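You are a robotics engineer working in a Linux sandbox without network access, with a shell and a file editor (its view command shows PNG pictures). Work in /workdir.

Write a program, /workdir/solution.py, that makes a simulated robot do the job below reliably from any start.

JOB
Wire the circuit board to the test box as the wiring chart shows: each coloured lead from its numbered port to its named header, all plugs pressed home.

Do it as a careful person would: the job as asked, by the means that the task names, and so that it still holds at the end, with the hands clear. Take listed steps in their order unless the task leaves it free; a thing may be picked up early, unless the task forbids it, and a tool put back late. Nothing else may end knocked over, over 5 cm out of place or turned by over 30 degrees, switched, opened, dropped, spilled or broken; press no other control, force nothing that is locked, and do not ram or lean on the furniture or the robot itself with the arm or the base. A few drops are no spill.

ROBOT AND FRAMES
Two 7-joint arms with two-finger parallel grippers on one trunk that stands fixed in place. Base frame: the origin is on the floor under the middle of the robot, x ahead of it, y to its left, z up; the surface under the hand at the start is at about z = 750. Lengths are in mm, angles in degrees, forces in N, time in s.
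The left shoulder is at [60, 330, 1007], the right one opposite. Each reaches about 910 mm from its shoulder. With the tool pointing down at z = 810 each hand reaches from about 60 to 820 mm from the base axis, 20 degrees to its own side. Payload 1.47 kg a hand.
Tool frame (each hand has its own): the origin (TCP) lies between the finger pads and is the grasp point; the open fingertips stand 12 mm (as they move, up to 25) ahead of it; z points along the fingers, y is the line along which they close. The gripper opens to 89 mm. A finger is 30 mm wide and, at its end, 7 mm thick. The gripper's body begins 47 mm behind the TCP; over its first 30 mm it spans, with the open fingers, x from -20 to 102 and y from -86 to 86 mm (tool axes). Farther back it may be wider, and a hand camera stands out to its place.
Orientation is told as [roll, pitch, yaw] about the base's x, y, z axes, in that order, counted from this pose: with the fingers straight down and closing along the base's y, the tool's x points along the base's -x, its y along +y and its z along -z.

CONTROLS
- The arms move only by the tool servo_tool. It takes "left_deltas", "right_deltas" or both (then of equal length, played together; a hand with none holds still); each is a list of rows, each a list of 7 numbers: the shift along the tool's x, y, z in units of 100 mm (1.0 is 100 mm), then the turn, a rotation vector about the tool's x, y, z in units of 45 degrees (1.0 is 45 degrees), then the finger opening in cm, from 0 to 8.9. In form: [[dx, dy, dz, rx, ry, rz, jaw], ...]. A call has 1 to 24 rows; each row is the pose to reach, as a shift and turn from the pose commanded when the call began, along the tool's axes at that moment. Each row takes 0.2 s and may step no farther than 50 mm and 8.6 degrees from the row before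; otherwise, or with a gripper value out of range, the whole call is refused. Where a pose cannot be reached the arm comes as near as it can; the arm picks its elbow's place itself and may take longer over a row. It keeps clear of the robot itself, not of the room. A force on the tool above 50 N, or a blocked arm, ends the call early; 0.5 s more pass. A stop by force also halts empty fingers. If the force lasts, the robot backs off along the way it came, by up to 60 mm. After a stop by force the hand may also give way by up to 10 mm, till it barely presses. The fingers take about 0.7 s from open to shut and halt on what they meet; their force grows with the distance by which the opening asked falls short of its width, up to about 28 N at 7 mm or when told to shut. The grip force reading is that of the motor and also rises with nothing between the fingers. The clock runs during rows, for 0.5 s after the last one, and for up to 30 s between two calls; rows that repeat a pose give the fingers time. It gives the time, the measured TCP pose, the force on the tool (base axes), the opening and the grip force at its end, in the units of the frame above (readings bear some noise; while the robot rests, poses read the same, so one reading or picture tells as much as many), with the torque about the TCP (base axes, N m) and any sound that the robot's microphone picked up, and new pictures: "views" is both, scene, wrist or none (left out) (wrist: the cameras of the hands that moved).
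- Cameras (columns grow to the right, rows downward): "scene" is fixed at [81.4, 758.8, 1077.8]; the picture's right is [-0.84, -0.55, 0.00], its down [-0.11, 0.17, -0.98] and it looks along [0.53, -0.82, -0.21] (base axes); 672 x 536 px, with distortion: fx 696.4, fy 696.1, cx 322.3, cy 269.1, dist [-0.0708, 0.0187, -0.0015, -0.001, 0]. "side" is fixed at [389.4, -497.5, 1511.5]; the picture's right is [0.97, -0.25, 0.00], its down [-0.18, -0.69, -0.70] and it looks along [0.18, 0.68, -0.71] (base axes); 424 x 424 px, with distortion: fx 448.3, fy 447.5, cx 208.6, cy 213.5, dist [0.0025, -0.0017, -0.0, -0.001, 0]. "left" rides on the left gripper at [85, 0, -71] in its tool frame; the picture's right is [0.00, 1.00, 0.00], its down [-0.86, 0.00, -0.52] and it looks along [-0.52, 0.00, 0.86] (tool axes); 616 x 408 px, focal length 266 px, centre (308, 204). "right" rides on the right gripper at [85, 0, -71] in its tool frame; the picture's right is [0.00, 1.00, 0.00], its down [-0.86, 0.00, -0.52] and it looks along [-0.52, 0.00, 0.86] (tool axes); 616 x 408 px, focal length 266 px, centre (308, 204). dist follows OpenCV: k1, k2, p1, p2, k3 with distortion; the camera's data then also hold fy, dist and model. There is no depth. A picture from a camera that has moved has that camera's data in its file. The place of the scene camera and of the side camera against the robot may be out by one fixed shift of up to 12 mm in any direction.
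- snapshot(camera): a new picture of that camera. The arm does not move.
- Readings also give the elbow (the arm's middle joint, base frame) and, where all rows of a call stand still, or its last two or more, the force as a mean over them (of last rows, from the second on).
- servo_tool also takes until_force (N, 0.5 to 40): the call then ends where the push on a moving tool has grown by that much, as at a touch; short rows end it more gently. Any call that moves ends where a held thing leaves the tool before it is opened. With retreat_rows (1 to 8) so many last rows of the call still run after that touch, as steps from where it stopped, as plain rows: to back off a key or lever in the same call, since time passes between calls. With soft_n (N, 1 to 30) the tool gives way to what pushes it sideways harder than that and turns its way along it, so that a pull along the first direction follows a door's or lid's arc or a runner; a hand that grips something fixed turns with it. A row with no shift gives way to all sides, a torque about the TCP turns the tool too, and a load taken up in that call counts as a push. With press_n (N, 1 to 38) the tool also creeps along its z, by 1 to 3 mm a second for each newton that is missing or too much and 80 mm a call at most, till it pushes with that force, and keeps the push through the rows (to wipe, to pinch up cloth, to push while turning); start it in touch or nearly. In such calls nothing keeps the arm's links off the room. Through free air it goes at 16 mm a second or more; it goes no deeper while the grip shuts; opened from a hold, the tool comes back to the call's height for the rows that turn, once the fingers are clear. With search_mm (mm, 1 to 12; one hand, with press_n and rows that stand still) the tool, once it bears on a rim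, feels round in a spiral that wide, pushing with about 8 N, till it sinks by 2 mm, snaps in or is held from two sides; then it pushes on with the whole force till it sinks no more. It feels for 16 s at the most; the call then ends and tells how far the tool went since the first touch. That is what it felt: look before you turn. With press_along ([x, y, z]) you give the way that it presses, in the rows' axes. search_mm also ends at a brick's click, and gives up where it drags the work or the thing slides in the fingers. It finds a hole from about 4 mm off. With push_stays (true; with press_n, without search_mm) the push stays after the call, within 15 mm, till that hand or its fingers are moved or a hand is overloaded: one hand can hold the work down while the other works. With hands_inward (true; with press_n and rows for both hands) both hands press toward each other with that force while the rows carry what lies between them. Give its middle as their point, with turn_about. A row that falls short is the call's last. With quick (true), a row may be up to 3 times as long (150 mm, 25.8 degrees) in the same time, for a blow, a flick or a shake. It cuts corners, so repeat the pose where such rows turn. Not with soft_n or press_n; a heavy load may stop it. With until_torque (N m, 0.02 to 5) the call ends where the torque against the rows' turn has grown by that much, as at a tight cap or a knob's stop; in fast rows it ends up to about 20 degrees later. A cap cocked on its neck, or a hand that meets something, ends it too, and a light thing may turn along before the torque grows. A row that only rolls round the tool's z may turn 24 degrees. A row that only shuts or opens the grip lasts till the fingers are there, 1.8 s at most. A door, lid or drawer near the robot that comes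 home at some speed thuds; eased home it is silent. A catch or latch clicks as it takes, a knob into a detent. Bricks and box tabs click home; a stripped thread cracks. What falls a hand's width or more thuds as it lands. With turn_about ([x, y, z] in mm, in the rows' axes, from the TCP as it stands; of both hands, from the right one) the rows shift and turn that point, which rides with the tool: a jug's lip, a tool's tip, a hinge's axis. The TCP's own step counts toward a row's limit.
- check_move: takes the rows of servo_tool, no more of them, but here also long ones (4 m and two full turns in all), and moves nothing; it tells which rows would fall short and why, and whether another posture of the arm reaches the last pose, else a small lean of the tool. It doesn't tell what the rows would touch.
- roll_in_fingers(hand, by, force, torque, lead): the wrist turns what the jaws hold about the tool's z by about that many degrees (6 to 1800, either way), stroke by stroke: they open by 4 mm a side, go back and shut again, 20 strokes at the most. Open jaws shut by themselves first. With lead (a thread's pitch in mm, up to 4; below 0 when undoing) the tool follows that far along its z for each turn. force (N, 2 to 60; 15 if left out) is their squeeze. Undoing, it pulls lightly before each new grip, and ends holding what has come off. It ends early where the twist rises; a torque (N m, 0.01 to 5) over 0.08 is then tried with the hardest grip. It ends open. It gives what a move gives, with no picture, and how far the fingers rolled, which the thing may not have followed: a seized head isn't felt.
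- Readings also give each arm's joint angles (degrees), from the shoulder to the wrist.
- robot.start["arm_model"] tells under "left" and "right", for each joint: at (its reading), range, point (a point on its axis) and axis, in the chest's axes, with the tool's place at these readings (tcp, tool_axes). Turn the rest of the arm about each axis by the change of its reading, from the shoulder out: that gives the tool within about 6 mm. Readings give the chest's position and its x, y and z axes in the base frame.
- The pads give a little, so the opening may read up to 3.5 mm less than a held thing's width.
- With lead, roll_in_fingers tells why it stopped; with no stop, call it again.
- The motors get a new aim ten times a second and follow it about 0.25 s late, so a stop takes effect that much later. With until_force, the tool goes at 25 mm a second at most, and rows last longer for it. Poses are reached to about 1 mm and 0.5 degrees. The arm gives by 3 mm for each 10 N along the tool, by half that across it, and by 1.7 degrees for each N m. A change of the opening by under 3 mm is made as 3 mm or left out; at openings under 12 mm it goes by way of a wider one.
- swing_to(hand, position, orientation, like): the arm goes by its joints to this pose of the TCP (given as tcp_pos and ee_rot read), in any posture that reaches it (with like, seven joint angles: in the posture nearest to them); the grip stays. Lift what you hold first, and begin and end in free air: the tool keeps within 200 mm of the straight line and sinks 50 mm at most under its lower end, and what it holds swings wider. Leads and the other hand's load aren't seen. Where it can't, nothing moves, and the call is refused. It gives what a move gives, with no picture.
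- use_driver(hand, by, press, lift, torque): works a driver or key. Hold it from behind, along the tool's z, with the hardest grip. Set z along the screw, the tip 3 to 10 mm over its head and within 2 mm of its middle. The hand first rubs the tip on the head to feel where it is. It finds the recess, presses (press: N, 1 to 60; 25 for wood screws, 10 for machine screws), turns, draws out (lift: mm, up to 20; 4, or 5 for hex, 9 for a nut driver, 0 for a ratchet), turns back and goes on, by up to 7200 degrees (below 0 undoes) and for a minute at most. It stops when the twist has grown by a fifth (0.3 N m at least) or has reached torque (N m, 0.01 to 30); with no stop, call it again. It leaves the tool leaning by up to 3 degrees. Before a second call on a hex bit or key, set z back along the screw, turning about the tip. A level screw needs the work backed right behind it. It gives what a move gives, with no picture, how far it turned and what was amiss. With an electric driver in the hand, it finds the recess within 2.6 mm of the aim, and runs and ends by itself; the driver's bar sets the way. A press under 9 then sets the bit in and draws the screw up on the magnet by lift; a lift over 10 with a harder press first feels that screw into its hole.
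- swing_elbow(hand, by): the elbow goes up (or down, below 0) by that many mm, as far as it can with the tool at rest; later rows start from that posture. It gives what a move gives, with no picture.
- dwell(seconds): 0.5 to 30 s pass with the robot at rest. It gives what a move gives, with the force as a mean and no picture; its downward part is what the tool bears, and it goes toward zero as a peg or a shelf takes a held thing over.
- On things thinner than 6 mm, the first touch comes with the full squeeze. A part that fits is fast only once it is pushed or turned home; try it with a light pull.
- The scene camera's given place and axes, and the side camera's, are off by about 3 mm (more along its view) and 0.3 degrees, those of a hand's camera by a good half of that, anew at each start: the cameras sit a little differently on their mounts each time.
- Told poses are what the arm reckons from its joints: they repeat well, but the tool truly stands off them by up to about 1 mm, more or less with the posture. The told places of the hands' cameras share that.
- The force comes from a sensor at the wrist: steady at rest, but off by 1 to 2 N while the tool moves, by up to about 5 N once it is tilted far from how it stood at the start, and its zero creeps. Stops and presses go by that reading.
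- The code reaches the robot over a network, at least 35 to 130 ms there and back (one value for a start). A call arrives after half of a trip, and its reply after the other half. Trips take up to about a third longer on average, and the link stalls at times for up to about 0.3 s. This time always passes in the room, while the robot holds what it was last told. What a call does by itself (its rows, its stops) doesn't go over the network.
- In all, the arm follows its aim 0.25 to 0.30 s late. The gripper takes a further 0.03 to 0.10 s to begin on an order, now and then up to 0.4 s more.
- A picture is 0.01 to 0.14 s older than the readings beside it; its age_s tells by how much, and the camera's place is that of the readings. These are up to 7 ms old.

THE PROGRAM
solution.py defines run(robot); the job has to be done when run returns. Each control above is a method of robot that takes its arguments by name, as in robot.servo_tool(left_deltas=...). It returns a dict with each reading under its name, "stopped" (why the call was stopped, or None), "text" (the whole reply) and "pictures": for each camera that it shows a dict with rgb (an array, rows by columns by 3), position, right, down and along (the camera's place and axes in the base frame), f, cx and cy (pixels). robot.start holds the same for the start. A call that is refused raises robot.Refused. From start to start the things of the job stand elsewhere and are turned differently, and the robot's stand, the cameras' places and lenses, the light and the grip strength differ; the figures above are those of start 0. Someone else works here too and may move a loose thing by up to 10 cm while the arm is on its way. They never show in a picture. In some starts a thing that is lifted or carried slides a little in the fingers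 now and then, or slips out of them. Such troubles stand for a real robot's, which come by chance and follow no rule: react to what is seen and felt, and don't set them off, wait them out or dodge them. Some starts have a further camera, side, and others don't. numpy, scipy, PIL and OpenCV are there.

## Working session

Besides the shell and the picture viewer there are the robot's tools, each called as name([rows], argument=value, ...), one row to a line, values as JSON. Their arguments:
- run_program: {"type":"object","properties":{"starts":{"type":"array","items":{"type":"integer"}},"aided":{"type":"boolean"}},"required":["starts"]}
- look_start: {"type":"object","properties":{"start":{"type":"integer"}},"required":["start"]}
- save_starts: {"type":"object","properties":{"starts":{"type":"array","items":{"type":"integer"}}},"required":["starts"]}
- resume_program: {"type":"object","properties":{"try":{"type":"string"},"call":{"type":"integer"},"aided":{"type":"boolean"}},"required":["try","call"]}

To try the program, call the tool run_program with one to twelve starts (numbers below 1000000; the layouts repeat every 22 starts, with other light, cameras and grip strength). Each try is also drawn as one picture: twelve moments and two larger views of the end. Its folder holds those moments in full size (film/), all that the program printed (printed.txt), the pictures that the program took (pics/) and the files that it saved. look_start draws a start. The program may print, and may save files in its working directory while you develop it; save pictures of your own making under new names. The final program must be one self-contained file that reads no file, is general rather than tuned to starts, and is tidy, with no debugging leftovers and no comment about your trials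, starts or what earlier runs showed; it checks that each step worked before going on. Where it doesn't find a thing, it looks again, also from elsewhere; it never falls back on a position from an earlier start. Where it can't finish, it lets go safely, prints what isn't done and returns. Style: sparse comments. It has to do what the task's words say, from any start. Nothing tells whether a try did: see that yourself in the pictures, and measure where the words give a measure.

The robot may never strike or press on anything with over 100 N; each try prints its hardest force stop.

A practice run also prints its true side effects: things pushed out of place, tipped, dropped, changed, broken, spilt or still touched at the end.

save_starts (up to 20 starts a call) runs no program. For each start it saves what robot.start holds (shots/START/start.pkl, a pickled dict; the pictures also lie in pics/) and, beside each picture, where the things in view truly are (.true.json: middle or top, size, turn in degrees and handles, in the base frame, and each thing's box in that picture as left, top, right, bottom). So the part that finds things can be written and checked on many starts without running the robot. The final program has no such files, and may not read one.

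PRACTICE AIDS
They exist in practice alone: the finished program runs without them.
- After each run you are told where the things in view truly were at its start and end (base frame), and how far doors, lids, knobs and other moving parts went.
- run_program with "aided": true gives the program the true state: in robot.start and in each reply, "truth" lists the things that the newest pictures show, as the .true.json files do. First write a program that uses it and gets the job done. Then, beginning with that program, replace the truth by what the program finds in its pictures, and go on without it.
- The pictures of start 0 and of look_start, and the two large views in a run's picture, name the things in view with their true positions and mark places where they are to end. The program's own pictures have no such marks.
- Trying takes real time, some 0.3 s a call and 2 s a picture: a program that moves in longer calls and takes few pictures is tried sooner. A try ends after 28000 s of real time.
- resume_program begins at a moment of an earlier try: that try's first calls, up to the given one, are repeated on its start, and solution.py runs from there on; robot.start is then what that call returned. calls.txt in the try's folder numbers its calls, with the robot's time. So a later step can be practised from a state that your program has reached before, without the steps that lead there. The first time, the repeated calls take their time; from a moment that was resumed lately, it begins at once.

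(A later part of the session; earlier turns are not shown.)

run_program(starts=[104,105,106,107,108,109,110,111,112,113,114,115])

```text
start 104: the program ran to its end; ended at 2613 s after 866 calls; force stops 0; side effects: none; picture: runs/024_start104/film.png
truly, at the start (base frame, mm): red lead middle [531.0, 119.0, 759.0]; red plug middle [460.0, 29.0, 762.0], turned -123.0 degrees; red plug middle [640.0, 34.0, 764.0], turned -94.0 degrees; blue lead middle [570.0, 170.0, 755.0]; blue plug middle [756.0, 145.0, 757.0], turned 177.0 degrees; blue plug middle [419.0, 133.0, 756.0], turned -89.0 degrees; white lead middle [492.0, -119.0, 781.0]; white plug middle [550.0, -144.0, 780.0], turned 58.0 degrees; white plug middle [572.0, -59.0, 784.0], turned -31.0 degrees; yellow lead middle [524.0, -217.0, 774.0]; yellow plug middle [606.0, -159.0, 784.0], turned -121.0 degrees; yellow plug middle [456.0, -156.0, 761.0], turned -72.0 degrees; green lead middle [537.0, -218.0, 768.0]; green plug middle [555.0, -194.0, 764.0], turned -129.0 degrees; green plug middle [475.0, -115.0, 764.0], turned -21.0 degrees; orange lead middle [606.0, -54.0, 773.0]
truly, at the end (base frame, mm): red lead middle [656.0, -109.0, 832.0]; red plug middle [620.0, -125.0, 787.0], turned 90.0 degrees; red plug middle [727.0, -17.0, 817.0], turned -91.0 degrees; blue lead middle [670.0, 40.0, 803.0]; blue plug middle [726.0, 25.0, 817.0], turned -90.0 degrees; blue plug middle [575.0, -2.0, 787.0], turned -179.0 degrees; white lead middle [622.0, -79.0, 825.0]; white plug middle [727.0, -101.0, 816.0], turned -90.0 degrees; white plug middle [507.0, -25.0, 787.0], turned -91.0 degrees; yellow lead middle [626.0, -62.0, 820.0]; yellow plug middle [620.0, -40.0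, 787.0], turned -90.0 degrees; yellow plug middle [727.0, -143.0, 816.0], turned -90.0 degrees; green lead middle [619.0, -76.0, 824.0]; green plug middle [727.0, -59.0, 816.0], turned -90.0 degrees; green plug middle [507.0, -85.0, 787.0], turned 90.0 degrees; orange lead middle [615.0, -153.0, 827.0]
All six leads are wired and pressed home.

start 105: the program ran to its end; ended at 2437 s after 885 calls; force stops 0; side effects: none; picture: runs/024_start105/film.png
truly, at the start (base frame, mm): red lead middle [477.0, 12.0, 767.0]; red plug middle [470.0, -89.0, 764.0], turned 18.0 degrees; red plug middle [523.0, 137.0, 764.0], turned 88.0 degrees; blue lead middle [632.0, 202.0, 771.0]; blue plug middle [601.0, 132.0, 766.0], turned 152.0 degrees; blue plug middle [479.0, 180.0, 764.0], turned 116.0 degrees; white lead middle [711.0, 1.0, 799.0]; white plug middle [675.0, 161.0, 781.0], turned 5.0 degrees; white plug middle [722.0, -137.0, 764.0], turned -16.0 degrees; yellow lead middle [593.0, -90.0, 782.0]; yellow plug middle [634.0, -108.0, 766.0], turned 45.0 degrees; yellow plug middle [628.0, -56.0, 784.0], turned 83.0 degrees; green lead middle [522.0, -31.0, 783.0]; green plug middle [472.0, -10.0, 765.0], turned -78.0 degrees; green plug middle [532.0, 42.0, 784.0], turned 118.0 degrees; orange lead middle [632.0, 33.0, 793.0]
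truly, at the end (base frame, mm): red lead middle [640.0, -27.0, 803.0]; red plug middle [727.0, 83.0, 817.0], turned 89.0 degrees; red plug middle [621.0, -25.0, 787.0], turned 91.0 degrees; blue lead middle [711.0, 80.0, 814.0]; blue plug middle [727.0, 125.0, 817.0], turned 90.0 degrees; blue plug middle [575.0, 98.0, 787.0], turned -179.0 degrees; white lead middle [624.0, 59.0, 811.0]; white plug middle [507.0, 75.0, 787.0], turned 90.0 degrees; white plug middle [727.0, -1.0, 816.0], turned -90.0 degrees; yellow lead middle [620.0, 50.0, 821.0]; yellow plug middle [727.0, -43.0, 817.0], turned 91.0 degrees; yellow plug middle [620.0, 61.0, 788.0], turned 90.0 degrees; green lead middle [589.0, -24.0, 800.0]; green plug middle [506.0, 15.0, 787.0], turned -89.0 degrees; green plug middle [727.0, 41.0, 816.0], turned -90.0 degrees; orange lead middle [607.0, -106.0, 802.0]
All six leads are wired and pressed home.

start 106: the program ran to its end; ended at 3071 s after 979 calls; force stops 2, the hardest at 50 N; side effects: none; picture: runs/024_start106/film.png
truly, at the start (base frame, mm): red lead middle [512.0, 114.0, 773.0]; red plug middle [434.0, 84.0, 756.0], turned -132.0 degrees; red plug middle [518.0, -41.0, 766.0], turned -179.0 degrees; blue lead middle [449.0, 153.0, 774.0]; blue plug middle [477.0, 72.0, 768.0], turned -83.0 degrees; blue plug middle [478.0, 139.0, 769.0], turned 121.0 degrees; white lead middle [562.0, 115.0, 767.0]; white plug middle [657.0, -37.0, 771.0], turned 28.0 degrees; white plug middle [463.0, 288.0, 756.0], turned -55.0 degrees; yellow lead middle [733.0, 26.0, 789.0]; yellow plug middle [632.0, 53.0, 784.0], turned -140.0 degrees; yellow plug middle [754.0, -105.0, 764.0], turned 128.0 degrees; green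 lead middle [581.0, 64.0, 781.0]; green plug middle [519.0, 181.0, 764.0], turned 96.0 degrees; green plug middle [655.0, 101.0, 774.0], turned 62.0 degrees; orange lead middle [580.0, 70.0, 790.0]
truly, at the end (base frame, mm): red lead middle [667.0, 74.0, 807.0]; red plug middle [620.0, 25.0, 787.0], turned -90.0 degrees; red plug middle [727.0, 133.0, 816.0], turned -91.0 degrees; blue lead middle [661.0, 187.0, 812.0]; blue plug middle [575.0, 148.0, 787.0], turned -179.0 degrees; blue plug middle [727.0, 175.0, 816.0], turned 90.0 degrees; white lead middle [635.0, 47.0, 797.0]; white plug middle [727.0, 49.0, 816.0], turned 90.0 degrees; white plug middle [507.0, 125.0, 787.0], turned -90.0 degrees; yellow lead middle [668.0, 79.0, 809.0]; yellow plug middle [620.0, 110.0, 787.0], turned -90.0 degrees; yellow plug middle [727.0, 7.0, 816.0], turned 90.0 degrees; green lead middle [596.0, 42.0, 807.0]; green plug middle [507.0, 65.0, 787.0], turned 90.0 degrees; green plug middle [727.0, 91.0, 816.0], turned -90.0 degrees; orange lead middle [610.0, -12.0, 813.0]
All six leads are wired and pressed home.

start 107: the program ran to its end; ended at 6384 s after 2039 calls; force stops 0; side effects: none; picture: runs/024_start107/film.png
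truly, at the start (base frame, mm): red lead middle [448.0, 62.0, 761.0]; red plug middle [458.0, -107.0, 762.0], turned -86.0 degrees; red plug middle [440.0, 173.0, 765.0], turned -35.0 degrees; blue lead middle [580.0, 71.0, 781.0]; blue plug middle [604.0, -9.0, 784.0], turned 23.0 degrees; blue plug middle [457.0, 80.0, 762.0], turned 74.0 degrees; white lead middle [563.0, 87.0, 783.0]; white plug middle [494.0, 141.0, 769.0], turned 144.0 degrees; white plug middle [446.0, 113.0, 758.0], turned 90.0 degrees; yellow lead middle [530.0, -73.0, 777.0]; yellow plug middle [566.0, -51.0, 786.0], turned 28.0 degrees; yellow plug middle [467.0, 45.0, 764.0], turned -6.0 degrees; green lead middle [605.0, 25.0, 787.0]; green plug middle [544.0, 72.0, 784.0], turned 97.0 degrees; green plug middle [655.0, 72.0, 767.0], turned 120.0 degrees; orange lead middle [632.0, -39.0, 786.0]
truly, at the end (base frame, mm): red lead middle [709.0, -22.0, 813.0]; red plug middle [620.0, -25.0, 787.0], turned 90.0 degrees; red plug middle [727.0, 83.0, 817.0], turned 90.0 degrees; blue lead middle [621.0, -2.0, 800.0]; blue plug middle [575.0, 100.0, 788.0], turned 180.0 degrees; blue plug middle [549.0, -84.0, 771.0], turned 140.0 degrees; white lead middle [590.0, 121.0, 779.0]; white plug middle [507.0, 76.0, 787.0], turned -91.0 degrees; white plug middle [656.0, 108.0, 776.0], turned -70.0 degrees; yellow lead middle [656.0, 62.0, 821.0]; yellow plug middle [644.0, 71.0, 774.0], turned 61.0 degrees; yellow plug middle [725.0, -40.0, 819.0], turned -91.0 degrees; green lead middle [592.0, 152.0, 805.0]; green plug middle [541.0, 209.0, 764.0], turned -19.0 degrees; green plug middle [598.0, 134.0, 777.0], turned -91.0 degrees; orange lead middle [620.0, -77.0, 796.0]
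Not done: blue plug in port 1, green plug in port 3, white plug in port 4, green plug in USB, yellow plug in CPU, orange plug in PANEL

start 108: the program ran to its end; ended at 3287 s after 1138 calls; force stops 0; side effects: none; picture: runs/024_start108/film.png
truly, at the start (base frame, mm): red lead middle [594.0, 89.0, 801.0]; red plug middle [658.0, 97.0, 764.0], turned -162.0 degrees; red plug middle [509.0, 42.0, 784.0], turned 96.0 degrees; blue lead middle [559.0, 78.0, 776.0]; blue plug middle [650.0, -30.0, 767.0], turned -119.0 degrees; blue plug middle [429.0, 34.0, 758.0], turned 77.0 degrees; white lead middle [603.0, 198.0, 765.0]; white plug middle [452.0, 83.0, 760.0], turned 144.0 degrees; white plug middle [660.0, 162.0, 764.0], turned 149.0 degrees; yellow lead middle [586.0, -48.0, 777.0]; yellow plug middle [519.0, -42.0, 766.0], turned -171.0 degrees; yellow plug middle [653.0, 41.0, 778.0], turned -47.0 degrees; green lead middle [530.0, -4.0, 785.0]; green plug middle [599.0, 71.0, 784.0], turned -137.0 degrees; green plug middle [476.0, 2.0, 766.0], turned 155.0 degrees; orange lead middle [557.0, -54.0, 779.0]
truly, at the end (base frame, mm): red lead middle [648.0, 64.0, 803.0]; red plug middle [727.0, 133.0, 816.0], turned 89.0 degrees; red plug middle [620.0, 25.0, 787.0], turned -89.0 degrees; blue lead middle [611.0, 137.0, 807.0]; blue plug middle [726.0, 175.0, 817.0], turned -89.0 degrees; blue plug middle [575.0, 149.0, 787.0], turned -179.0 degrees; white lead middle [600.0, 121.0, 802.0]; white plug middle [507.0, 125.0, 788.0], turned -91.0 degrees; white plug middle [727.0, 49.0, 817.0], turned 92.0 degrees; yellow lead middle [636.0, 97.0, 798.0]; yellow plug middle [620.0, 110.0, 787.0], turned 89.0 degrees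; yellow plug middle [727.0, 7.0, 817.0], turned 91.0 degrees; green lead middle [624.0, 76.0, 827.0]; green plug middle [507.0, 65.0, 787.0], turned -90.0 degrees; green plug middle [727.0, 91.0, 816.0], turned -90.0 degrees; orange lead middle [638.0, -32.0, 817.0]
All six leads are wired and pressed home.

start 109: the program ran to its end; ended at 3016 s after 993 calls; force stops 0; side effects: none; picture: runs/024_start109/film.png
truly, at the start (base frame, mm): red lead middle [512.0, 38.0, 783.0]; red plug middle [601.0, 48.0, 784.0], turned -119.0 degrees; red plug middle [437.0, -75.0, 759.0], turned 115.0 degrees; blue lead middle [599.0, 75.0, 786.0]; blue plug middle [461.0, 87.0, 764.0], turned -5.0 degrees; blue plug middle [767.0, 86.0, 765.0], turned -7.0 degrees; white lead middle [510.0, 258.0, 763.0]; white plug middle [480.0, 313.0, 759.0], turned -61.0 degrees; white plug middle [422.0, 219.0, 757.0], turned 62.0 degrees; yellow lead middle [582.0, 93.0, 783.0]; yellow plug middle [566.0, 200.0, 765.0], turned -42.0 degrees; yellow plug middle [656.0, -3.0, 767.0], turned 126.0 degrees; green lead middle [564.0, -29.0, 776.0]; green plug middle [527.0, 67.0, 784.0], turned -9.0 degrees; green plug middle [477.0, -69.0, 764.0], turned 90.0 degrees; orange lead middle [542.0, 19.0, 792.0]
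truly, at the end (base frame, mm): red lead middle [665.0, 40.0, 807.0]; red plug middle [620.0, 25.0, 787.0], turned -89.0 degrees; red plug middle [727.0, 133.0, 817.0], turned 91.0 degrees; blue lead middle [651.0, 189.0, 805.0]; blue plug middle [575.0, 148.0, 787.0], turned 180.0 degrees; blue plug middle [727.0, 175.0, 817.0], turned 90.0 degrees; white lead middle [595.0, 68.0, 804.0]; white plug middle [507.0, 125.0, 787.0], turned -90.0 degrees; white plug middle [729.0, 60.0, 812.0], turned -169.0 degrees; yellow lead middle [678.0, 58.0, 803.0]; yellow plug middle [727.0, 7.0, 816.0], turned 90.0 degrees; yellow plug middle [620.0, 110.0, 787.0], turned -89.0 degrees; green lead middle [615.0, 72.0, 828.0]; green plug middle [726.0, 91.0, 817.0], turned 90.0 degrees; green plug middle [507.0, 65.0, 787.0], turned 90.0 degrees; orange lead middle [662.0, -25.0, 813.0]
All six leads are wired and pressed home.

start 110: the program ran to its end; ended at 3354 s after 1177 calls; force stops 0; side effects: none; picture: runs/024_start110/film.png
truly, at the start (base frame, mm): red lead middle [492.0, 146.0, 775.0]; red plug middle [470.0, -2.0, 765.0], turned -130.0 degrees; red plug middle [517.0, 99.0, 784.0], turned 23.0 degrees; blue lead middle [509.0, 228.0, 762.0]; blue plug middle [455.0, 244.0, 761.0], turned -33.0 degrees; blue plug middle [473.0, 104.0, 765.0], turned 134.0 degrees; white lead middle [559.0, 101.0, 793.0]; white plug middle [629.0, 57.0, 784.0], turned 33.0 degrees; white plug middle [509.0, 47.0, 784.0], turned 14.0 degrees; yellow lead middle [533.0, -2.0, 793.0]; yellow plug middle [647.0, -123.0, 761.0], turned -96.0 degrees; yellow plug middle [502.0, 167.0, 784.0], turned -130.0 degrees; green lead middle [549.0, -79.0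, 773.0]; green plug middle [437.0, 63.0, 759.0], turned 28.0 degrees; green plug middle [616.0, -45.0, 764.0], turned -35.0 degrees; orange lead middle [674.0, -142.0, 763.0]
truly, at the end (base frame, mm): red lead middle [634.0, 101.0, 820.0]; red plug middle [620.0, 25.0, 787.0], turned 89.0 degrees; red plug middle [727.0, 133.0, 817.0], turned 91.0 degrees; blue lead middle [633.0, 158.0, 806.0]; blue plug middle [575.0, 148.0, 787.0], turned 178.0 degrees; blue plug middle [727.0, 175.0, 816.0], turned -90.0 degrees; white lead middle [647.0, 107.0, 833.0]; white plug middle [727.0, 49.0, 816.0], turned 88.0 degrees; white plug middle [507.0, 125.0, 787.0], turned -91.0 degrees; yellow lead middle [631.0, 81.0, 814.0]; yellow plug middle [727.0, 7.0, 817.0], turned -90.0 degrees; yellow plug middle [620.0, 110.0, 787.0], turned 91.0 degrees; green lead middle [621.0, 118.0, 821.0]; green plug middle [507.0, 65.0, 787.0], turned -90.0 degrees; green plug middle [727.0, 91.0, 817.0], turned 91.0 degrees; orange lead middle [650.0, 0.0, 828.0]
All six leads are wired and pressed home.

start 111: the program ran to its end; ended at 2228 s after 761 calls; force stops 0; side effects: none; picture: runs/024_start111/film.png
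truly, at the start (base frame, mm): red lead middle [530.0, 111.0, 761.0]; red plug middle [556.0, 34.0, 765.0], turned -27.0 degrees; red plug middle [485.0, 166.0, 757.0], turned 26.0 degrees; blue lead middle [700.0, 47.0, 788.0]; blue plug middle [737.0, 140.0, 756.0], turned -74.0 degrees; blue plug middle [765.0, -103.0, 764.0], turned -173.0 degrees; white lead middle [665.0, -5.0, 794.0]; white plug middle [586.0, -21.0, 784.0], turned 122.0 degrees; white plug middle [664.0, -135.0, 764.0], turned 168.0 degrees; yellow lead middle [560.0, -94.0, 791.0]; yellow plug middle [629.0, 3.0, 784.0], turned 159.0 degrees; yellow plug middle [630.0, -157.0, 784.0], turned 124.0 degrees; green lead middle [641.0, -104.0, 776.0]; green plug middle [595.0, 46.0, 768.0], turned 175.0 degrees; green plug middle [743.0, -254.0, 766.0], turned -132.0 degrees; orange lead middle [713.0, -79.0, 790.0]
truly, at the end (base frame, mm): red lead middle [633.0, -99.0, 813.0]; red plug middle [727.0, -17.0, 816.0], turned -90.0 degrees; red plug middle [620.0, -125.0, 787.0], turned -90.0 degrees; blue lead middle [651.0, -25.0, 834.0]; blue plug middle [575.0, -2.0, 787.0], turned -1.0 degrees; blue plug middle [727.0, 25.0, 816.0], turned -90.0 degrees; white lead middle [598.0, -82.0, 814.0]; white plug middle [507.0, -25.0, 788.0], turned 89.0 degrees; white plug middle [728.0, -101.0, 817.0], turned 90.0 degrees; yellow lead middle [637.0, -86.0, 811.0]; yellow plug middle [727.0, -143.0, 816.0], turned 90.0 degrees; yellow plug middle [620.0, -40.0, 787.0], turned 91.0 degrees; green lead middle [603.0, -93.0, 818.0]; green plug middle [727.0, -59.0, 817.0], turned 91.0 degrees; green plug middle [507.0, -86.0, 787.0], turned 91.0 degrees; orange lead middle [615.0, -133.0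, 811.0]
All six leads are wired and pressed home.

start 112: the program ran to its end; ended at 3166 s after 1263 calls; force stops 0; side effects: none; picture: runs/024_start112/film.png
truly, at the start (base frame, mm): red lead middle [549.0, -50.0, 781.0]; red plug middle [583.0, -191.0, 765.0], turned -113.0 degrees; red plug middle [589.0, -37.0, 784.0], turned -174.0 degrees; blue lead middle [529.0, -37.0, 783.0]; blue plug middle [652.0, -119.0, 766.0], turned -141.0 degrees; blue plug middle [473.0, 17.0, 764.0], turned -148.0 degrees; white lead middle [643.0, 62.0, 774.0]; white plug middle [536.0, -33.0, 784.0], turned -169.0 degrees; white plug middle [750.0, 128.0, 756.0], turned 65.0 degrees; yellow lead middle [474.0, -122.0, 776.0]; yellow plug middle [513.0, -73.0, 785.0], turned 135.0 degrees; yellow plug middle [459.0, -25.0, 762.0], turned 43.0 degrees; green lead middle [615.0, -96.0, 777.0]; green plug middle [613.0, 42.0, 765.0], turned -68.0 degrees; green plug middle [616.0, -82.0, 784.0], turned 166.0 degrees; orange lead middle [608.0, -105.0, 796.0]
truly, at the end (base frame, mm): red lead middle [685.0, -88.0, 807.0]; red plug middle [727.0, -17.0, 816.0], turned 90.0 degrees; red plug middle [620.0, -125.0, 787.0], turned 91.0 degrees; blue lead middle [593.0, -6.0, 805.0]; blue plug middle [727.0, 25.0, 816.0], turned -90.0 degrees; blue plug middle [575.0, -1.0, 787.0], turned -180.0 degrees; white lead middle [636.0, -56.0, 851.0]; white plug middle [507.0, -25.0, 788.0], turned 90.0 degrees; white plug middle [727.0, -101.0, 817.0], turned -90.0 degrees; yellow lead middle [691.0, -52.0, 838.0]; yellow plug middle [620.0, -40.0, 787.0], turned 90.0 degrees; yellow plug middle [727.0, -143.0, 817.0], turned -90.0 degrees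; green lead middle [591.0, -84.0, 811.0]; green plug middle [507.0, -85.0, 787.0], turned -90.0 degrees; green plug middle [727.0, -59.0, 817.0], turned -90.0 degrees; orange lead middle [629.0, -128.0, 815.0]
All six leads are wired and pressed home.

start 113: the program ran to its end; ended at 3108 s after 1100 calls; force stops 0; side effects: none; picture: runs/024_start113/film.png
truly, at the start (base frame, mm): red lead middle [571.0, 248.0, 765.0]; red plug middle [759.0, 266.0, 760.0], turned -22.0 degrees; red plug middle [454.0, 227.0, 761.0], turned -24.0 degrees; blue lead middle [597.0, 116.0, 782.0]; blue plug middle [654.0, 0.0, 765.0], turned -141.0 degrees; blue plug middle [528.0, 64.0, 784.0], turned -145.0 degrees; white lead middle [549.0, 157.0, 779.0]; white plug middle [495.0, 44.0, 784.0], turned -92.0 degrees; white plug middle [455.0, 181.0, 762.0], turned 149.0 degrees; yellow lead middle [608.0, 60.0, 776.0]; yellow plug middle [641.0, -38.0, 766.0], turned 9.0 degrees; yellow plug middle [584.0, 200.0, 764.0], turned -116.0 degrees; green lead middle [474.0, 118.0, 793.0]; green plug middle [498.0, 141.0, 784.0], turned -47.0 degrees; green plug middle [578.0, 174.0, 765.0], turned -83.0 degrees; orange lead middle [553.0, 32.0, 790.0]
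truly, at the end (base frame, mm): red lead middle [679.0, 26.0, 819.0]; red plug middle [620.0, 25.0, 787.0], turned -90.0 degrees; red plug middle [727.0, 133.0, 817.0], turned 90.0 degrees; blue lead middle [623.0, 135.0, 809.0]; blue plug middle [727.0, 174.0, 817.0], turned 89.0 degrees; blue plug middle [575.0, 148.0, 787.0], turned -1.0 degrees; white lead middle [626.0, 113.0, 817.0]; white plug middle [507.0, 125.0, 787.0], turned 90.0 degrees; white plug middle [727.0, 49.0, 816.0], turned -90.0 degrees; yellow lead middle [636.0, 89.0, 827.0]; yellow plug middle [620.0, 110.0, 787.0], turned -91.0 degrees; yellow plug middle [727.0, 7.0, 817.0], turned -89.0 degrees; green lead middle [589.0, 118.0, 812.0]; green plug middle [508.0, 65.0, 787.0], turned -89.0 degrees; green plug middle [726.0, 91.0, 817.0], turned -89.0 degrees; orange lead middle [632.0, 41.0, 835.0]
All six leads are wired and pressed home.

start 114: the program ran to its end; ended at 3356 s after 1143 calls; force stops 0; side effects: none; picture: runs/024_start114/film.png
truly, at the start (base frame, mm): red lead middle [614.0, 126.0, 774.0]; red plug middle [513.0, -6.0, 784.0], turned -28.0 degrees; red plug middle [729.0, 205.0, 761.0], turned 156.0 degrees; blue lead middle [598.0, -3.0, 777.0]; blue plug middle [532.0, 80.0, 765.0], turned 128.0 degrees; blue plug middle [543.0, -145.0, 765.0], turned 140.0 degrees; white lead middle [682.0, 123.0, 770.0]; white plug middle [659.0, 71.0, 765.0], turned -9.0 degrees; white plug middle [749.0, 121.0, 765.0], turned 31.0 degrees; yellow lead middle [449.0, -128.0, 765.0]; yellow plug middle [459.0, 11.0, 762.0], turned -28.0 degrees; yellow plug middle [486.0, -194.0, 768.0], turned 88.0 degrees; green lead middle [481.0,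 -184.0, 769.0]; green plug middle [439.0, -186.0, 756.0], turned -92.0 degrees; green plug middle [429.0, -125.0, 757.0], turned 87.0 degrees; orange lead middle [616.0, -6.0, 793.0]
truly, at the end (base frame, mm): red lead middle [661.0, -37.0, 804.0]; red plug middle [620.0, -75.0, 787.0], turned 91.0 degrees; red plug middle [726.0, 33.0, 817.0], turned 90.0 degrees; blue lead middle [620.0, 76.0, 803.0]; blue plug middle [727.0, 75.0, 816.0], turned 90.0 degrees; blue plug middle [575.0, 48.0, 787.0], turned 0.0 degrees; white lead middle [614.0, -2.0, 812.0]; white plug middle [727.0, -51.0, 817.0], turned 90.0 degrees; white plug middle [507.0, 25.0, 787.0], turned -91.0 degrees; yellow lead middle [623.0, -14.0, 808.0]; yellow plug middle [727.0, -93.0, 817.0], turned -90.0 degrees; yellow plug middle [620.0, 10.0, 787.0], turned -90.0 degrees; green lead middle [596.0, -76.0, 837.0]; green plug middle [507.0, -34.0, 787.0], turned -89.0 degrees; green plug middle [727.0, -9.0, 816.0], turned -90.0 degrees; orange lead middle [653.0, -138.0, 821.0]
All six leads are wired and pressed home.

start 115: the program ran to its end; ended at 2447 s after 875 calls; force stops 0; side effects: none; picture: runs/024_start115/film.png
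truly, at the start (base frame, mm): red lead middle [508.0, -87.0, 798.0]; red plug middle [508.0, -156.0, 784.0], turned -116.0 degrees; red plug middle [497.0, -116.0, 784.0], turned 33.0 degrees; blue lead middle [602.0, 197.0, 757.0]; blue plug middle [499.0, 203.0, 756.0], turned -33.0 degrees; blue plug middle [742.0, 142.0, 759.0], turned 160.0 degrees; white lead middle [657.0, 16.0, 772.0]; white plug middle [664.0, -42.0, 768.0], turned -11.0 degrees; white plug middle [658.0, -87.0, 766.0], turned 146.0 degrees; yellow lead middle [586.0, -185.0, 785.0]; yellow plug middle [747.0, -254.0, 764.0], turned -99.0 degrees; yellow plug middle [543.0, -40.0, 784.0], turned -144.0 degrees; green lead middle [621.0, -240.0, 774.0]; green plug middle [613.0, -203.0, 765.0], turned -76.0 degrees; green plug middle [602.0, -132.0, 784.0], turned -76.0 degrees; orange lead middle [567.0, -222.0, 779.0]
truly, at the end (base frame, mm): red lead middle [643.0, -70.0, 801.0]; red plug middle [727.0, -17.0, 816.0], turned -89.0 degrees; red plug middle [620.0, -125.0, 787.0], turned 90.0 degrees; blue lead middle [634.0, -33.0, 785.0]; blue plug middle [575.0, -2.0, 787.0], turned 0.0 degrees; blue plug middle [644.0, 86.0, 767.0], turned -155.0 degrees; white lead middle [638.0, -92.0, 824.0]; white plug middle [507.0, -24.0, 789.0], turned 90.0 degrees; white plug middle [727.0, -101.0, 816.0], turned -89.0 degrees; yellow lead middle [664.0, -108.0, 830.0]; yellow plug middle [727.0, -143.0, 817.0], turned 90.0 degrees; yellow plug middle [620.0, -40.0, 787.0], turned -90.0 degrees; green lead middle [624.0, -15.0, 818.0]; green plug middle [727.0, -59.0, 816.0], turned -89.0 degrees; green plug middle [507.0, -85.0, 787.0], turned -89.0 degrees; orange lead middle [623.0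, -202.0, 800.0]
Not done: blue plug in port 1
```

```bash
cd /workdir && for s in 104 105 106 107 108 109 110 111 112 113 114 115; do d=runs/024_start$s; echo $s $(ls $d/pics | grep -c png) $(stat -c %y $d/pics/$(ls $d/pics | head -1) | cut -c12-19) $(stat -c %y $d/pics/$(ls -t $d/pics | head -1) | cut -c12-19) $(stat -c %y $d/film.png | cut -c12-19); done; ls runs/024_start109 runs/024_start109/film; tail -30 runs/024_start109/calls.txt | cut -c1-200; ls runs/024_start109/pics | tail -20
```

```text
104 377 00:00:00 00:00:00 00:00:00
105 391 00:00:00 00:00:00 00:00:00
106 480 00:00:00 00:00:00 00:00:00
107 929 00:00:00 00:00:00 00:00:00
108 551 00:00:00 00:00:00 00:00:00
109 463 00:00:00 00:00:00 00:00:00
110 516 00:00:00 00:00:00 00:00:00
111 341 00:00:00 00:00:00 00:00:00
112 383 00:00:00 00:00:00 00:00:00
113 474 00:00:00 00:00:00 00:00:00
114 509 00:00:00 00:00:00 00:00:00
115 379 00:00:00 00:00:00 00:00:00
runs/024_start109:
calls.txt
film
film.png
pics
printed.txt
solution.py

runs/024_start109/film:
00_0s.png
01_88s.png
02_163s.png
03_277s.png
04_459s.png
05_720s.png
06_1006s.png
07_1323s.png
08_1639s.png
09_2032s.png
10_2501s.png
11_3016s.png
964 2943.0 s servo_tool
965 2946.3 s servo_tool
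966 2949.7 s swing_to
967 2953.9 s servo_tool
968 2954.9 s servo_tool
969 2957.2 s servo_tool
970 2958.6 s servo_tool
971 2960.4 s servo_tool
972 2961.7 s servo_tool
973 2962.9 s servo_tool
974 2964.2 s servo_tool
975 2965.2 s servo_tool
976 2966.5 s servo_tool
977 2967.7 s servo_tool
978 2968.6 s servo_tool
979 2970.8 s servo_tool
980 2977.1 s servo_tool
981 2980.1 s servo_tool
982 2982.1 s servo_tool
983 2983.9 s servo_tool
984 2986.4 s servo_tool
985 2989.7 s servo_tool
986 2993.3 s swing_to
987 2998.2 s servo_tool
988 3000.1 s servo_tool
989 3003.1 s servo_tool
990 3005.0 s servo_tool
991 3008.5 s servo_tool
992 3011.9 s swing_to
993 3016.1 s servo_tool
987_left.json
987_left.png
987_right.json
987_right.png
989_left.json
989_left.png
990_right.json
990_right.png
991_left.json
991_left.png
991_right.json
991_right.png
993_left.json
993_left.png
994_right.json
994_right.png
998_left.json
998_left.png
998_right.json
998_right.png
```

View /workdir/runs/024_start109/film.png

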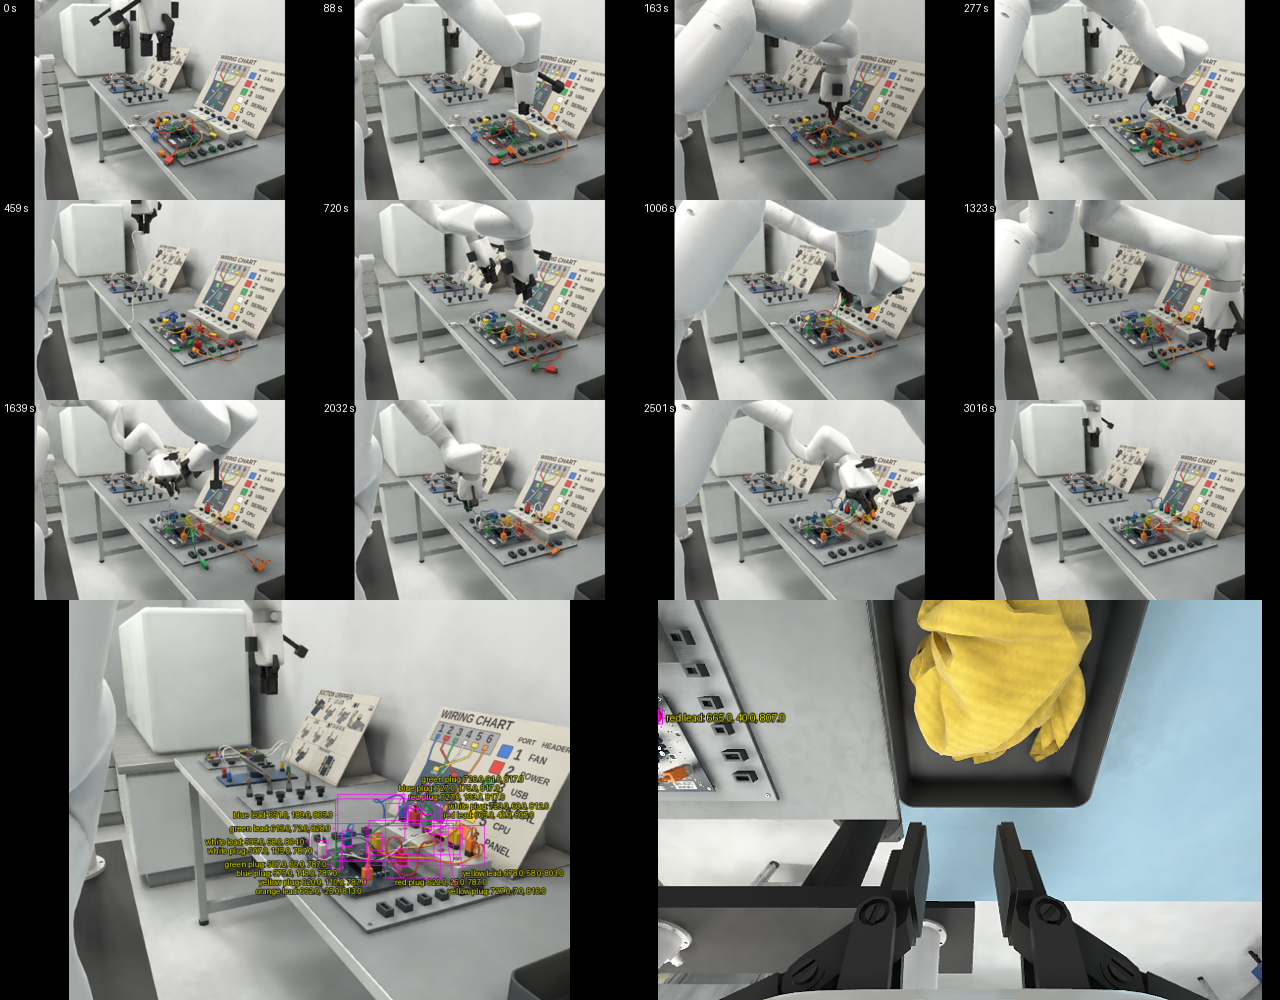

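```bash
cd /workdir && sed -n 1,380p src/g_act.py
```

```text
# Camera places for a survey of the left half (x, y, z, pitch, roll); the right half mirrors them.
SURVEYS = (((70, 125, 300, 18, 10), (-170, 130, 270, 42, 10), (-20, 250, 300, 25, 22), (210, 140, 300, 3, 8)),
           ((20, 130, 290, 25, 6), (-140, 200, 280, 36, 18), (150, 240, 290, 12, 24), (225, 105, 290, -3, 2)))
# Where the nose feels for the mouth, round the place that the cameras give (tool x and y).
PROBES = ((0, 0), (1.8, 0), (-1.8, 0), (0, 1.7), (0, -1.7), (1.8, 1.7), (-1.8, -1.7), (1.8, -1.7), (-1.8, 1.7),
          (3.6, 0), (-3.6, 0))
# Pulls (N) at which successive attempts to move a lead stop.
GENTLY, FIRMLY = (4.5, 5.5), (6.0, 7.5, 9.0)
IDLE_JAW = 32
MAX_STEPS = 75


class Setback(Exception):
    pass


@dataclass
class Load:
    hand: str
    plug: Plug
    grip: Grips
    hang: np.ndarray


class Job:
    def __init__(self, robot):
        self.robot, self.rig = robot, Rig(robot)
        self.pressed, self.seated, self.setbacks = set(), [], Setbacks()
        self.proud, self.firmed = {}, []
        self.scene = self.planner = self.load = None
        self.troubles = Setback, robot.Refused, ValueError, LookupError

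    def look(self, hand):
        view = self.rig.view(hand)
        view.share = self.rig.calibration.register(view)
        return view

    def as_told(self, view, pose):
        """The pose to ask for so that the hand that took this view truly gets to the given one."""
        return chain(self.rig.pose(view.hand), chain(inverse(view.tool), pose))

    def rest(self, hand):
        """A pose beside the bench with the arm well forward, away from its shoulder's dead point."""
        for outward in range(0, 90, 5):
            p = self.rig.arms[hand].points[0] + turn(UP, SIDE[hand] * outward) @ [560, 0, 60]
            pose = self.rig.calibration.to_fixture(p, tool_pose(180))
            if SIDE[hand] * pose[0][1] > 470:
                break
        return pose

    def go(self, goals, **options):
        """Move empty hands through their stops."""
        paths = {hand: self.rig.route(hand, stops) for hand, stops in goals.items()}
        stopped = self.rig.play(self.rig.in_turn(paths) if len(paths) == 2 else paths, **options)
        log('go', stopped, *[f'{h[0]} {self.rig.pose(h)[0] - s[-1][0]} {np.degrees(self.rig.angles(h)).round()}' for h, s in goals.items()])  # dev
        for hand in goals:
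            self.rig.raise_elbow(hand)
        return not stopped and all(self.is_at(hand, stops[-1]) for hand, stops in goals.items())

    def is_at(self, hand, pose, within=4):
        p, R = self.rig.pose(hand)
        return norm(p - pose[0]) < within and np.degrees(norm(rotvec(R.T @ pose[1]))) < within

    def way(self, hand, goal):
        """Stops that take an empty hand over the cords to its goal."""
        here = self.rig.pose(hand)
        height = max(self.scene.top(here[0], goal[0]) + 45 if self.scene else 0, 170)
        raised = [(p + unit(UP - R[:, 2]) * (height - p[2]), R) for p, R in (here, goal) if p[2] < height - 15]
        return [self.rig.within_reach(hand, pose) for pose in raised] + [goal]

    def park(self, *hands):
        self.go({hand: self.way(hand, self.rest(hand)) for hand in hands})
        for hand in hands:
            if self.rig.is_twisted(hand) or not self.is_at(hand, self.rest(hand), 10):
                log('untwist', hand, np.degrees(self.rig.angles(hand)))  # dev
                self.rig.swing_to(hand, self.rest(hand))

    def find_fixture(self):
        rig = self.rig
        rig.calibration = Calibration()
        views = [rig.view(hand) for hand in HANDS]
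        rig.jaw = dict.fromkeys(HANDS, IDLE_JAW)
        middle = np.clip(np.mean([rig.pose(hand)[0][1] for hand in HANDS]), -250, 250)
        for x, y, spread in ((420, middle, 190), (480, 0, 300), (380, 250, 200), (380, -250, 200)):
            self.go({hand: [(np.array([x, y + SIDE[hand] * spread, 1060]), tool_pose(180, 38))] for hand in HANDS},
                    hold=1, look=True)
            views = [rig.view(hand) for hand in HANDS] + views[:2]
            calibration = calibrate(views)
            if calibration:
                rig.calibration = calibration
                return True
        return False

    def station(self, hand, side, x, y, z, pitch, roll):
        """The pose nearest to a survey station on this side that the arm reaches, or None."""
        place = np.array([x, side * y, z])
        outward = unit((place - self.rig.calibration.to_fixture(self.rig.arms[hand].points[0])[0]) * [1, 1, 0])
        changes = list(itertools.product((0, -30, 30, -60, 60), (0, -7, 7)))
        poses = [camera_at(place + outward * shift, turn(EX, -side * roll) @ tool_pose(180, pitch + lean))
                 for shift, lean in changes]
        cost = self.rig.reach_cost(hand, *map(np.array, zip(*poses))) * 0.5 + np.abs(changes) @ [0.04, 0.15]
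        return poses[cost.argmin()] if np.isfinite(cost.min()) else None

    def survey(self, stations, shakes=3):
        """Look at the whole bench afresh; tells whether the fixture was where it is believed to be."""
        rig, views, spare = self.rig, [], []
        rig.jaw = dict.fromkeys(HANDS, IDLE_JAW)
        for station in stations:
            goals = {hand: self.station(hand, SIDE[hand], *station) for hand in HANDS}
            spare += [(OTHER[hand], self.station(OTHER[hand], SIDE[hand], *station))
                      for hand in HANDS if not goals[hand]]
            if any(goals.values()):
                self.go({hand: self.way(hand, goals[hand] or self.rest(hand)) for hand in HANDS}, hold=1, look=True)
                views += [self.look(hand) for hand in HANDS if goals[hand]]
        for hand, pose in spare:
            if pose:
                self.go({hand: [pose], OTHER[hand]: [self.rest(OTHER[hand])]}, hold=1, look=True)
                views.append(self.look(hand))
        log('shares', np.array([v.share for v in views]))  # dev
        if sum(view.share > 0.3 for view in views) < 3:
            return False
        caught = [hand for hand in HANDS if hangs_on([view for view in views if view.hand == hand])]
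        if caught and shakes:
            self.shake_off(caught[0])
            return self.survey(stations, shakes - 1)
        twisted = list(filter(rig.is_twisted, HANDS))
        if twisted:
            self.park(*twisted)
        self.scene = self.planner = None
        self.scene = Scene(views, self.seated, self.pressed)
        self.seated = [plug.socket for plug in self.scene.plugs if plug.socket]
        self.proud = {plug.socket: [*self.proud.get(plug.socket, [])[-1:], plug.doubt]
                      for plug in self.scene.plugs if plug.socket}
        self.planner = Planner(rig, self.scene, self.setbacks)
        log('survey', [len(self.scene.lead(c)) for c in range(6)], len(self.seated), [s.name for s in self.pressed if s not in self.seated])  # dev
        keep('scene', dict(views=views, state=rig.calibration.state, plugs=self.scene.plugs, cords=self.scene.cords))  # dev
        return True

    def shake_off(self, hand):
        """Rock the open hand over the bare table until a lead that hangs on its fingers slides off."""
        rig, place = self.rig, np.array([10.0, SIDE[hand] * 250, 170])
        log('SHAKE', hand)  # dev
        self.park(OTHER[hand])
        rig.move(hand, (place, tool_pose(180, 20)), jaw=89, until_force=5.0)
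        for pitch, roll in ((65, 0), (20, 50), (-45, 0), (20, -50), (20, 0)):
            R = turn(EX, roll) @ tool_pose(180, pitch)
            if rig.reaches(hand, (place, R)):
                rig.move(hand, (place, R))
                rig.move(hand, *[(place + UP * jolt, R) for jolt in (30, 0, 30, 0)], jaw=IDLE_JAW)
                rig.jaw[hand] = 89

    def carry(self, *stops, forces=None):
        """Move the load; where its cord snags, ease off and try again from higher up."""
        rig, hand = self.rig, self.load.hand
        firmer = 1.5 * min(max(self.setbacks.tries(self.load.plug) - 2, 0), 3)
        forces = forces or [force + firmer for force in FIRMLY]
        for attempt, force in enumerate(forces, 1):
            start = rig.pose(hand)
            stopped = rig.move(hand, *stops, until_force=force)
            log('carry', stopped, rig.pose(hand)[0] - stops[-1][0], rig.force(hand), rig.opening(hand), np.degrees(rig.angles(hand)).round())  # dev
            rig.raise_elbow(hand)
            if not stopped and self.is_at(hand, stops[-1], 8):
                return
            if not self.holds() or attempt == len(forces):
                break
            p, R = rig.pose(hand)
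            slack = p + unit(start[0] - p) * min(25, norm(start[0] - p))
            stops = [(slack, R), (slack + UP * 25, R), stops[-1]] if stopped else stops[-1:]
        raise Setback('the lead could not be carried')

    def holds(self):
        return self.rig.opening(self.load.hand) > self.load.grip.width[0] - 4

    def transport(self, goal, **options):
        """Carry the load over the other cords, as high as its own allows."""
        here, plug = self.rig.pose(self.load.hand), self.load.plug
        anchor, height = self.planner.anchor(plug), self.scene.top(here[0], goal[0], plug.colour) + 65
        stops = []
        for p, R in (here, goal) if norm(here[0] - goal[0]) > 30 else ():
            if p[2] < height - 15:
                raised = p + unit(UP - 0.5 * R[:, 2]) * (height - p[2])
                while norm(raised - anchor) > CORD_REACH and norm(raised - p) > 30:
                    raised += (p - raised) * 0.1
                stops.append(self.rig.within_reach(self.load.hand, (raised, R)))
        self.carry(*stops, goal, **options)

    def spread(self):
        """Where the held lead is still loose, lay its far end out in its lane, unless it snags."""
        load = self.load
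        stops = self.planner.spreading(load.hand, load.plug, load.hang)
        if stops:
            log('spread', load.hand, stops[0][0], stops[0][1][:, 2])  # dev
            self.planner.lifted.add(load.plug.colour)
            with contextlib.suppress(Setback):
                for stop in stops:
                    self.carry(stop, forces=GENTLY)
                self.planner.note_spread(load.plug)
        if not self.holds():
            raise Setback('the plug has slipped out')

    def approach(self, step, opening):
        hand = step.hand
        self.rig.jaw[hand] = opening
        if not self.go({hand: self.way(hand, shifted(step.pose, -UP * 70)), OTHER[hand]: [self.rest(OTHER[hand])]},
                       hold=2, look=True):
            raise Setback('the hand did not get there')
        return self.look(hand)

    def descend(self, hand, goal, force):
        """Bring the open fingers in; gives how far short they stay (tool axes)."""
        self.rig.move(hand, shifted(goal, -UP * 40))
        self.rig.move(hand, goal, until_force=force)
        log('  down', self.rig.reading['stopped'], (goal[0] - self.rig.pose(hand)[0]) @ goal[1], self.rig.force(hand))  # dev
        return (goal[0] - self.rig.pose(hand)[0]) @ goal[1]

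    def lift(self, height, **options):
        p, R = self.rig.pose(self.load.hand)
        self.carry((p + unit(UP - R[:, 2]) * height, R), **options)

    def ease_shut(self, hand, width):
        """Bring the pads near a plug by stages; tells whether they meet nothing on the way."""
        for gap in (5, 2):
            if self.rig.opening(hand) > width + gap + 2:
                self.rig.move(hand, jaw=width + gap, hold=1)
        log('  stage', self.rig.opening(hand) - width, self.rig.squeeze(hand), self.rig.force(hand))  # dev
        return self.rig.squeeze(hand) < 1.0

    def pick(self, pick):
        """Look again from close by and take the plug."""
        rig, hand, plug = self.rig, pick.hand, pick.plug
        view = self.approach(pick, pick.opening)
        near = Patches([view], plug.colour, plug.pos)
        fit = near.rate(plug.pos[None], plug.axes[None])[1][0] if near.count else 0
        pos, axes, _ = Patches(self.scene.views + [view] * 2, plug.colour, plug.pos).polish(
            plug.pos[None], plug.axes[None], (1.6, 1.2, 1.2, 0.8))
        log('  near', view.share, 'fit', fit, plug.fit, (pos[0] - plug.pos) @ plug.axes, np.degrees(rotvec(plug.axes.T @ axes[0])))  # dev
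        keep('near', dict(views=[view], plug=plug))  # dev
        if fit < (-0.3 if plug.colour == WHITE else 0.2):
            raise Setback('the plug has moved')
        short = self.descend(hand, self.as_told(view, pick.pose_at(pos[0], axes[0])), 6.0)
        grip = Grips(plug.colour, *shifted(pick.grip.single(), -short))
        if grip.area[0] < 30:
            raise Setback('something lies under the fingers')
        if not pick.roll and not self.ease_shut(hand, grip.width[0]) and self.setbacks.tries(plug) < 5:
            raise Setback('something lies between pad and plug')
        rig.move(hand, jaw=0, hold=2)
        log('  shut', rig.opening(hand), grip.width, grip.area, rig.force(hand), rig.reading['stopped'])  # dev
        if pick.roll:
            rolled = Grips(plug.colour, *chain((np.zeros(3), turn(UP, 90)), grip.single()))
            grip = min(grip, rolled, key=lambda g: abs(rig.opening(hand) - g.width[0]))
        if not -3.5 < rig.opening(hand) - grip.width[0] < 4.5:
            raise Setback('the fingers missed the plug')
        self.load = Load(hand, plug, grip, self.planner.hang(plug, pick.pose[1]))
        self.lift(35)

    def tug(self, tug):
        """Take a lead by its cord and lay its end out in the open."""
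        rig, hand = self.rig, tug.hand
        view = self.approach(tug, Planner.CORD_OPENING)
        self.descend(hand, self.as_told(view, shifted(tug.pose, UP * 3)), 3.0)
        rig.move(hand, jaw=0, hold=2, look=True)
        log('  cord', rig.opening(hand), rig.force(hand))  # dev
        if rig.opening(hand) < 0.3:
            raise Setback('the fingers missed the cord')
        tug.grip.width[0] = 2 * CORD
        self.load = Load(hand, tug.plug, tug.grip, -EX)
        self.lift(45, forces=GENTLY)
        self.lay_down()

    def firm(self, step):
        """Press on the back of a plug that stands proud of its socket."""
        rig, hand = self.rig, step.hand
        self.firmed.append(step.plug.socket)
        self.proud.pop(step.plug.socket)
        p, R = self.as_told(self.approach(step, Planner.FIRM_OPENING), step.pose)
        if norm(self.descend(hand, (p + UP * 5.5, R), 4.0)) > 4:
            raise Setback('something lies under the fingers')
        free = rig.force(hand)
        rig.move(hand, (p + UP * 5.5, R), jaw=8, hold=3)
        rig.move(hand, (p - UP, R), step=1.5, until_force=3.0)
        for force in (8, 14, 20, 20, 20, 20, 20, 20):
            height = rig.pose(hand)[0][2] - p[2]
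            log('  firm', rig.pose(hand)[0] - p, rig.force(hand) - free, rig.opening(hand), rig.heard('snap'))  # dev
            if height < -4 or (height < 0.3 and norm(rig.force(hand) - free - UP * 20) < 3):
                break
            rig.bear(hand, R, free + UP * force)
        for force in (6, 0):
            rig.bear(hand, R, free + UP * force)
        if rig.opening(hand) > 7.2:
            rig.move(hand, (rig.pose(hand)[0] + UP * 4, R), until_force=4.0)
        self.let_go(hand, Planner.FIRM_OPENING)

    def lay_down(self):
        """Put the load on free ground, or as near to it as its cord allows."""
        hand, grip = self.load.hand, self.load.grip
        with contextlib.suppress(*self.troubles):
            pose = self.planner.laying(hand, self.load.plug, grip)
            log('lay down', pose and pose[0])  # dev
            if pose:
                p, R = pose
                dangles = grip.width[0] < THICK
                outward = unit((p - self.planner.anchor(self.load.plug)) * [1, 1, 0])
                self.transport((p + UP * 25 + dangles * (outward + UP) * 35, R), forces=GENTLY)
                self.carry((p + dangles * UP * 10, R), forces=(4.0,))
        p, R = self.rig.pose(hand)
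        if p[2] > 90:
            self.rig.move(hand, (np.array([max(p[0], -60), p[1], 80]), R), until_force=4.0)
        self.let_go(hand, self.rig.opening(hand) + 14)

    def measure(self, views):
        """Find the load in these views, the first being the holder's, and renew its grip."""
        tool, grip = views[0].tool, self.load.grip
        expected = chain(tool, inverse(grip.single()))
        slack = self.rig.opening(views[0].hand) - grip.width[0]
        if slack < -4:
            raise Setback('the plug has slipped out')
        plug = fit_held(views, grip.colour, expected, tool, abs(slack) < 0.7)
        log('  held', np.array([v.share for v in views]), slack, 'fit', plug.fit, plug.gain, (plug.pos - expected[0]) @ tool[1], np.degrees(rotvec(plug.axes @ expected[1].T)) @ tool[1])  # dev
        keep('held', dict(views=views, plug=plug, expected=expected, snug=abs(slack) < 0.7))  # dev
        self.load.grip = Grips(grip.colour, *chain(inverse(plug.pose), tool))
        return plug

    def hand_over(self, to_seat):
        """Let the other hand take the plug; where it can't, the load stays as it is, measured anew."""
        rig, load = self.rig, self.load
        hand, taker = load.hand, OTHER[load.hand]
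        plan = self.planner.handover(hand, load.plug, load.grip, to_seat)
        if not plan:
            raise Setback('the other hand cannot take the plug')
        log('handover', plan.cost, plan.plug[0], plan.plug[1][:, 2], 'entry', plan.entry, 'area', plan.grip.area, plan.grip.angle(), plan.grip.width)  # dev
        self.transport(chain(plan.plug, load.grip.single()))
        rig.jaw[taker] = Planner.TAKE_OPENING
        goal = chain(plan.plug, plan.grip.single())
        if not self.go({taker: [shifted(goal, plan.entry - UP * back) for back in (110, 35)], hand: [rig.pose(hand)]},
                       hold=1, look=True):
            raise Setback('the hands did not meet')
        views = [self.look(hand), self.look(taker)]
        seen = self.measure(views)
        takes = [(grip.area[0] - between(seen.axes @ grip.axes[0, :, 2], goal[1][:, 2]) * 3 - cost * 60, grip)
                 for grip, entry, cost in self.planner.takes(load.grip, to_seat) if (entry == plan.entry).all()
                 and between(grip.axes[0, :, 0], plan.grip.axes[0, :, 0]) < 15
                 and rig.reaches(taker, *(shifted(chain(seen.pose, grip.single()), way) for way in (0 * entry, entry)))]
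        if takes:
            grip = max(takes, key=lambda take: take[0])[1]
            if self.take(taker, self.as_told(views[1], chain(seen.pose, grip.single())), plan.entry, grip):
                self.let_go(hand, load.grip.width[0] + 16)
                self.load = Load(taker, load.plug, grip, -EX * np.sign(plan.entry[0]))
                self.park(hand)
                return
        self.let_go(taker, Planner.TAKE_OPENING)
        self.park(taker)

    def take(self, hand, goal, entry, grip):
        rig = self.rig
        rig.move(hand, shifted(goal, entry))
        rig.move(hand, goal, until_force=5.0, hold=1)
        log('  in', rig.reading['stopped'], (goal[0] - rig.pose(hand)[0]) @ goal[1], grip.area)  # dev
        if not self.is_at(hand, goal, 3):
            return False
        if not self.is_at(hand, goal, 0.8):
            rig.move(hand, goal, until_force=3.0, hold=1)
        self.ease_shut(hand, grip.width[0])
        rig.move(hand, jaw=0, hold=3)
        log('  took', rig.opening(hand), grip.width, rig.force(hand), rig.reading['stopped'])  # dev
        return -2.5 < rig.opening(hand) - grip.width[0] < 4.5

    def watch_poses(self, hand, place):
        """Places, best first, from which this hand's camera sees a held plug's lean, clear of the other hand."""
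        other = self.rig.pose(OTHER[hand])
        side = self.rig.calibration.axes()[1] * SIDE[hand]
        poses, cost = [], []
        choices = itertools.product(range(-20, 81, 20), (45, 60), (170, 230, 320), (90, 0, -90))
        for bearing, tilt, distance, twist in choices:
            z = turn(UP, SIDE[hand] * bearing) @ turn(np.cross(UP, side), tilt) @ -UP
            poses.append((place - z * distance, frame(np.cross(z, UP), z) @ turn(UP, twist)))
            cost.append(distance / 100 + (twist == 0) * 0.5 + 3 * max(0, 0.65 - abs(z @ other[1][:, 1])) - tilt / 60
                        + max(0, bearing - 30) / 60)
        p, R = (np.array(a) for a in zip(*poses))
        cloud = carried(hand_cloud(IDLE_JAW)[::3], (p, R))
        gaps = box_distance(carried(cloud.reshape(-1, 3), inverse(other)), gripper_boxes(30)[8:]).reshape(len(p), -1)
```

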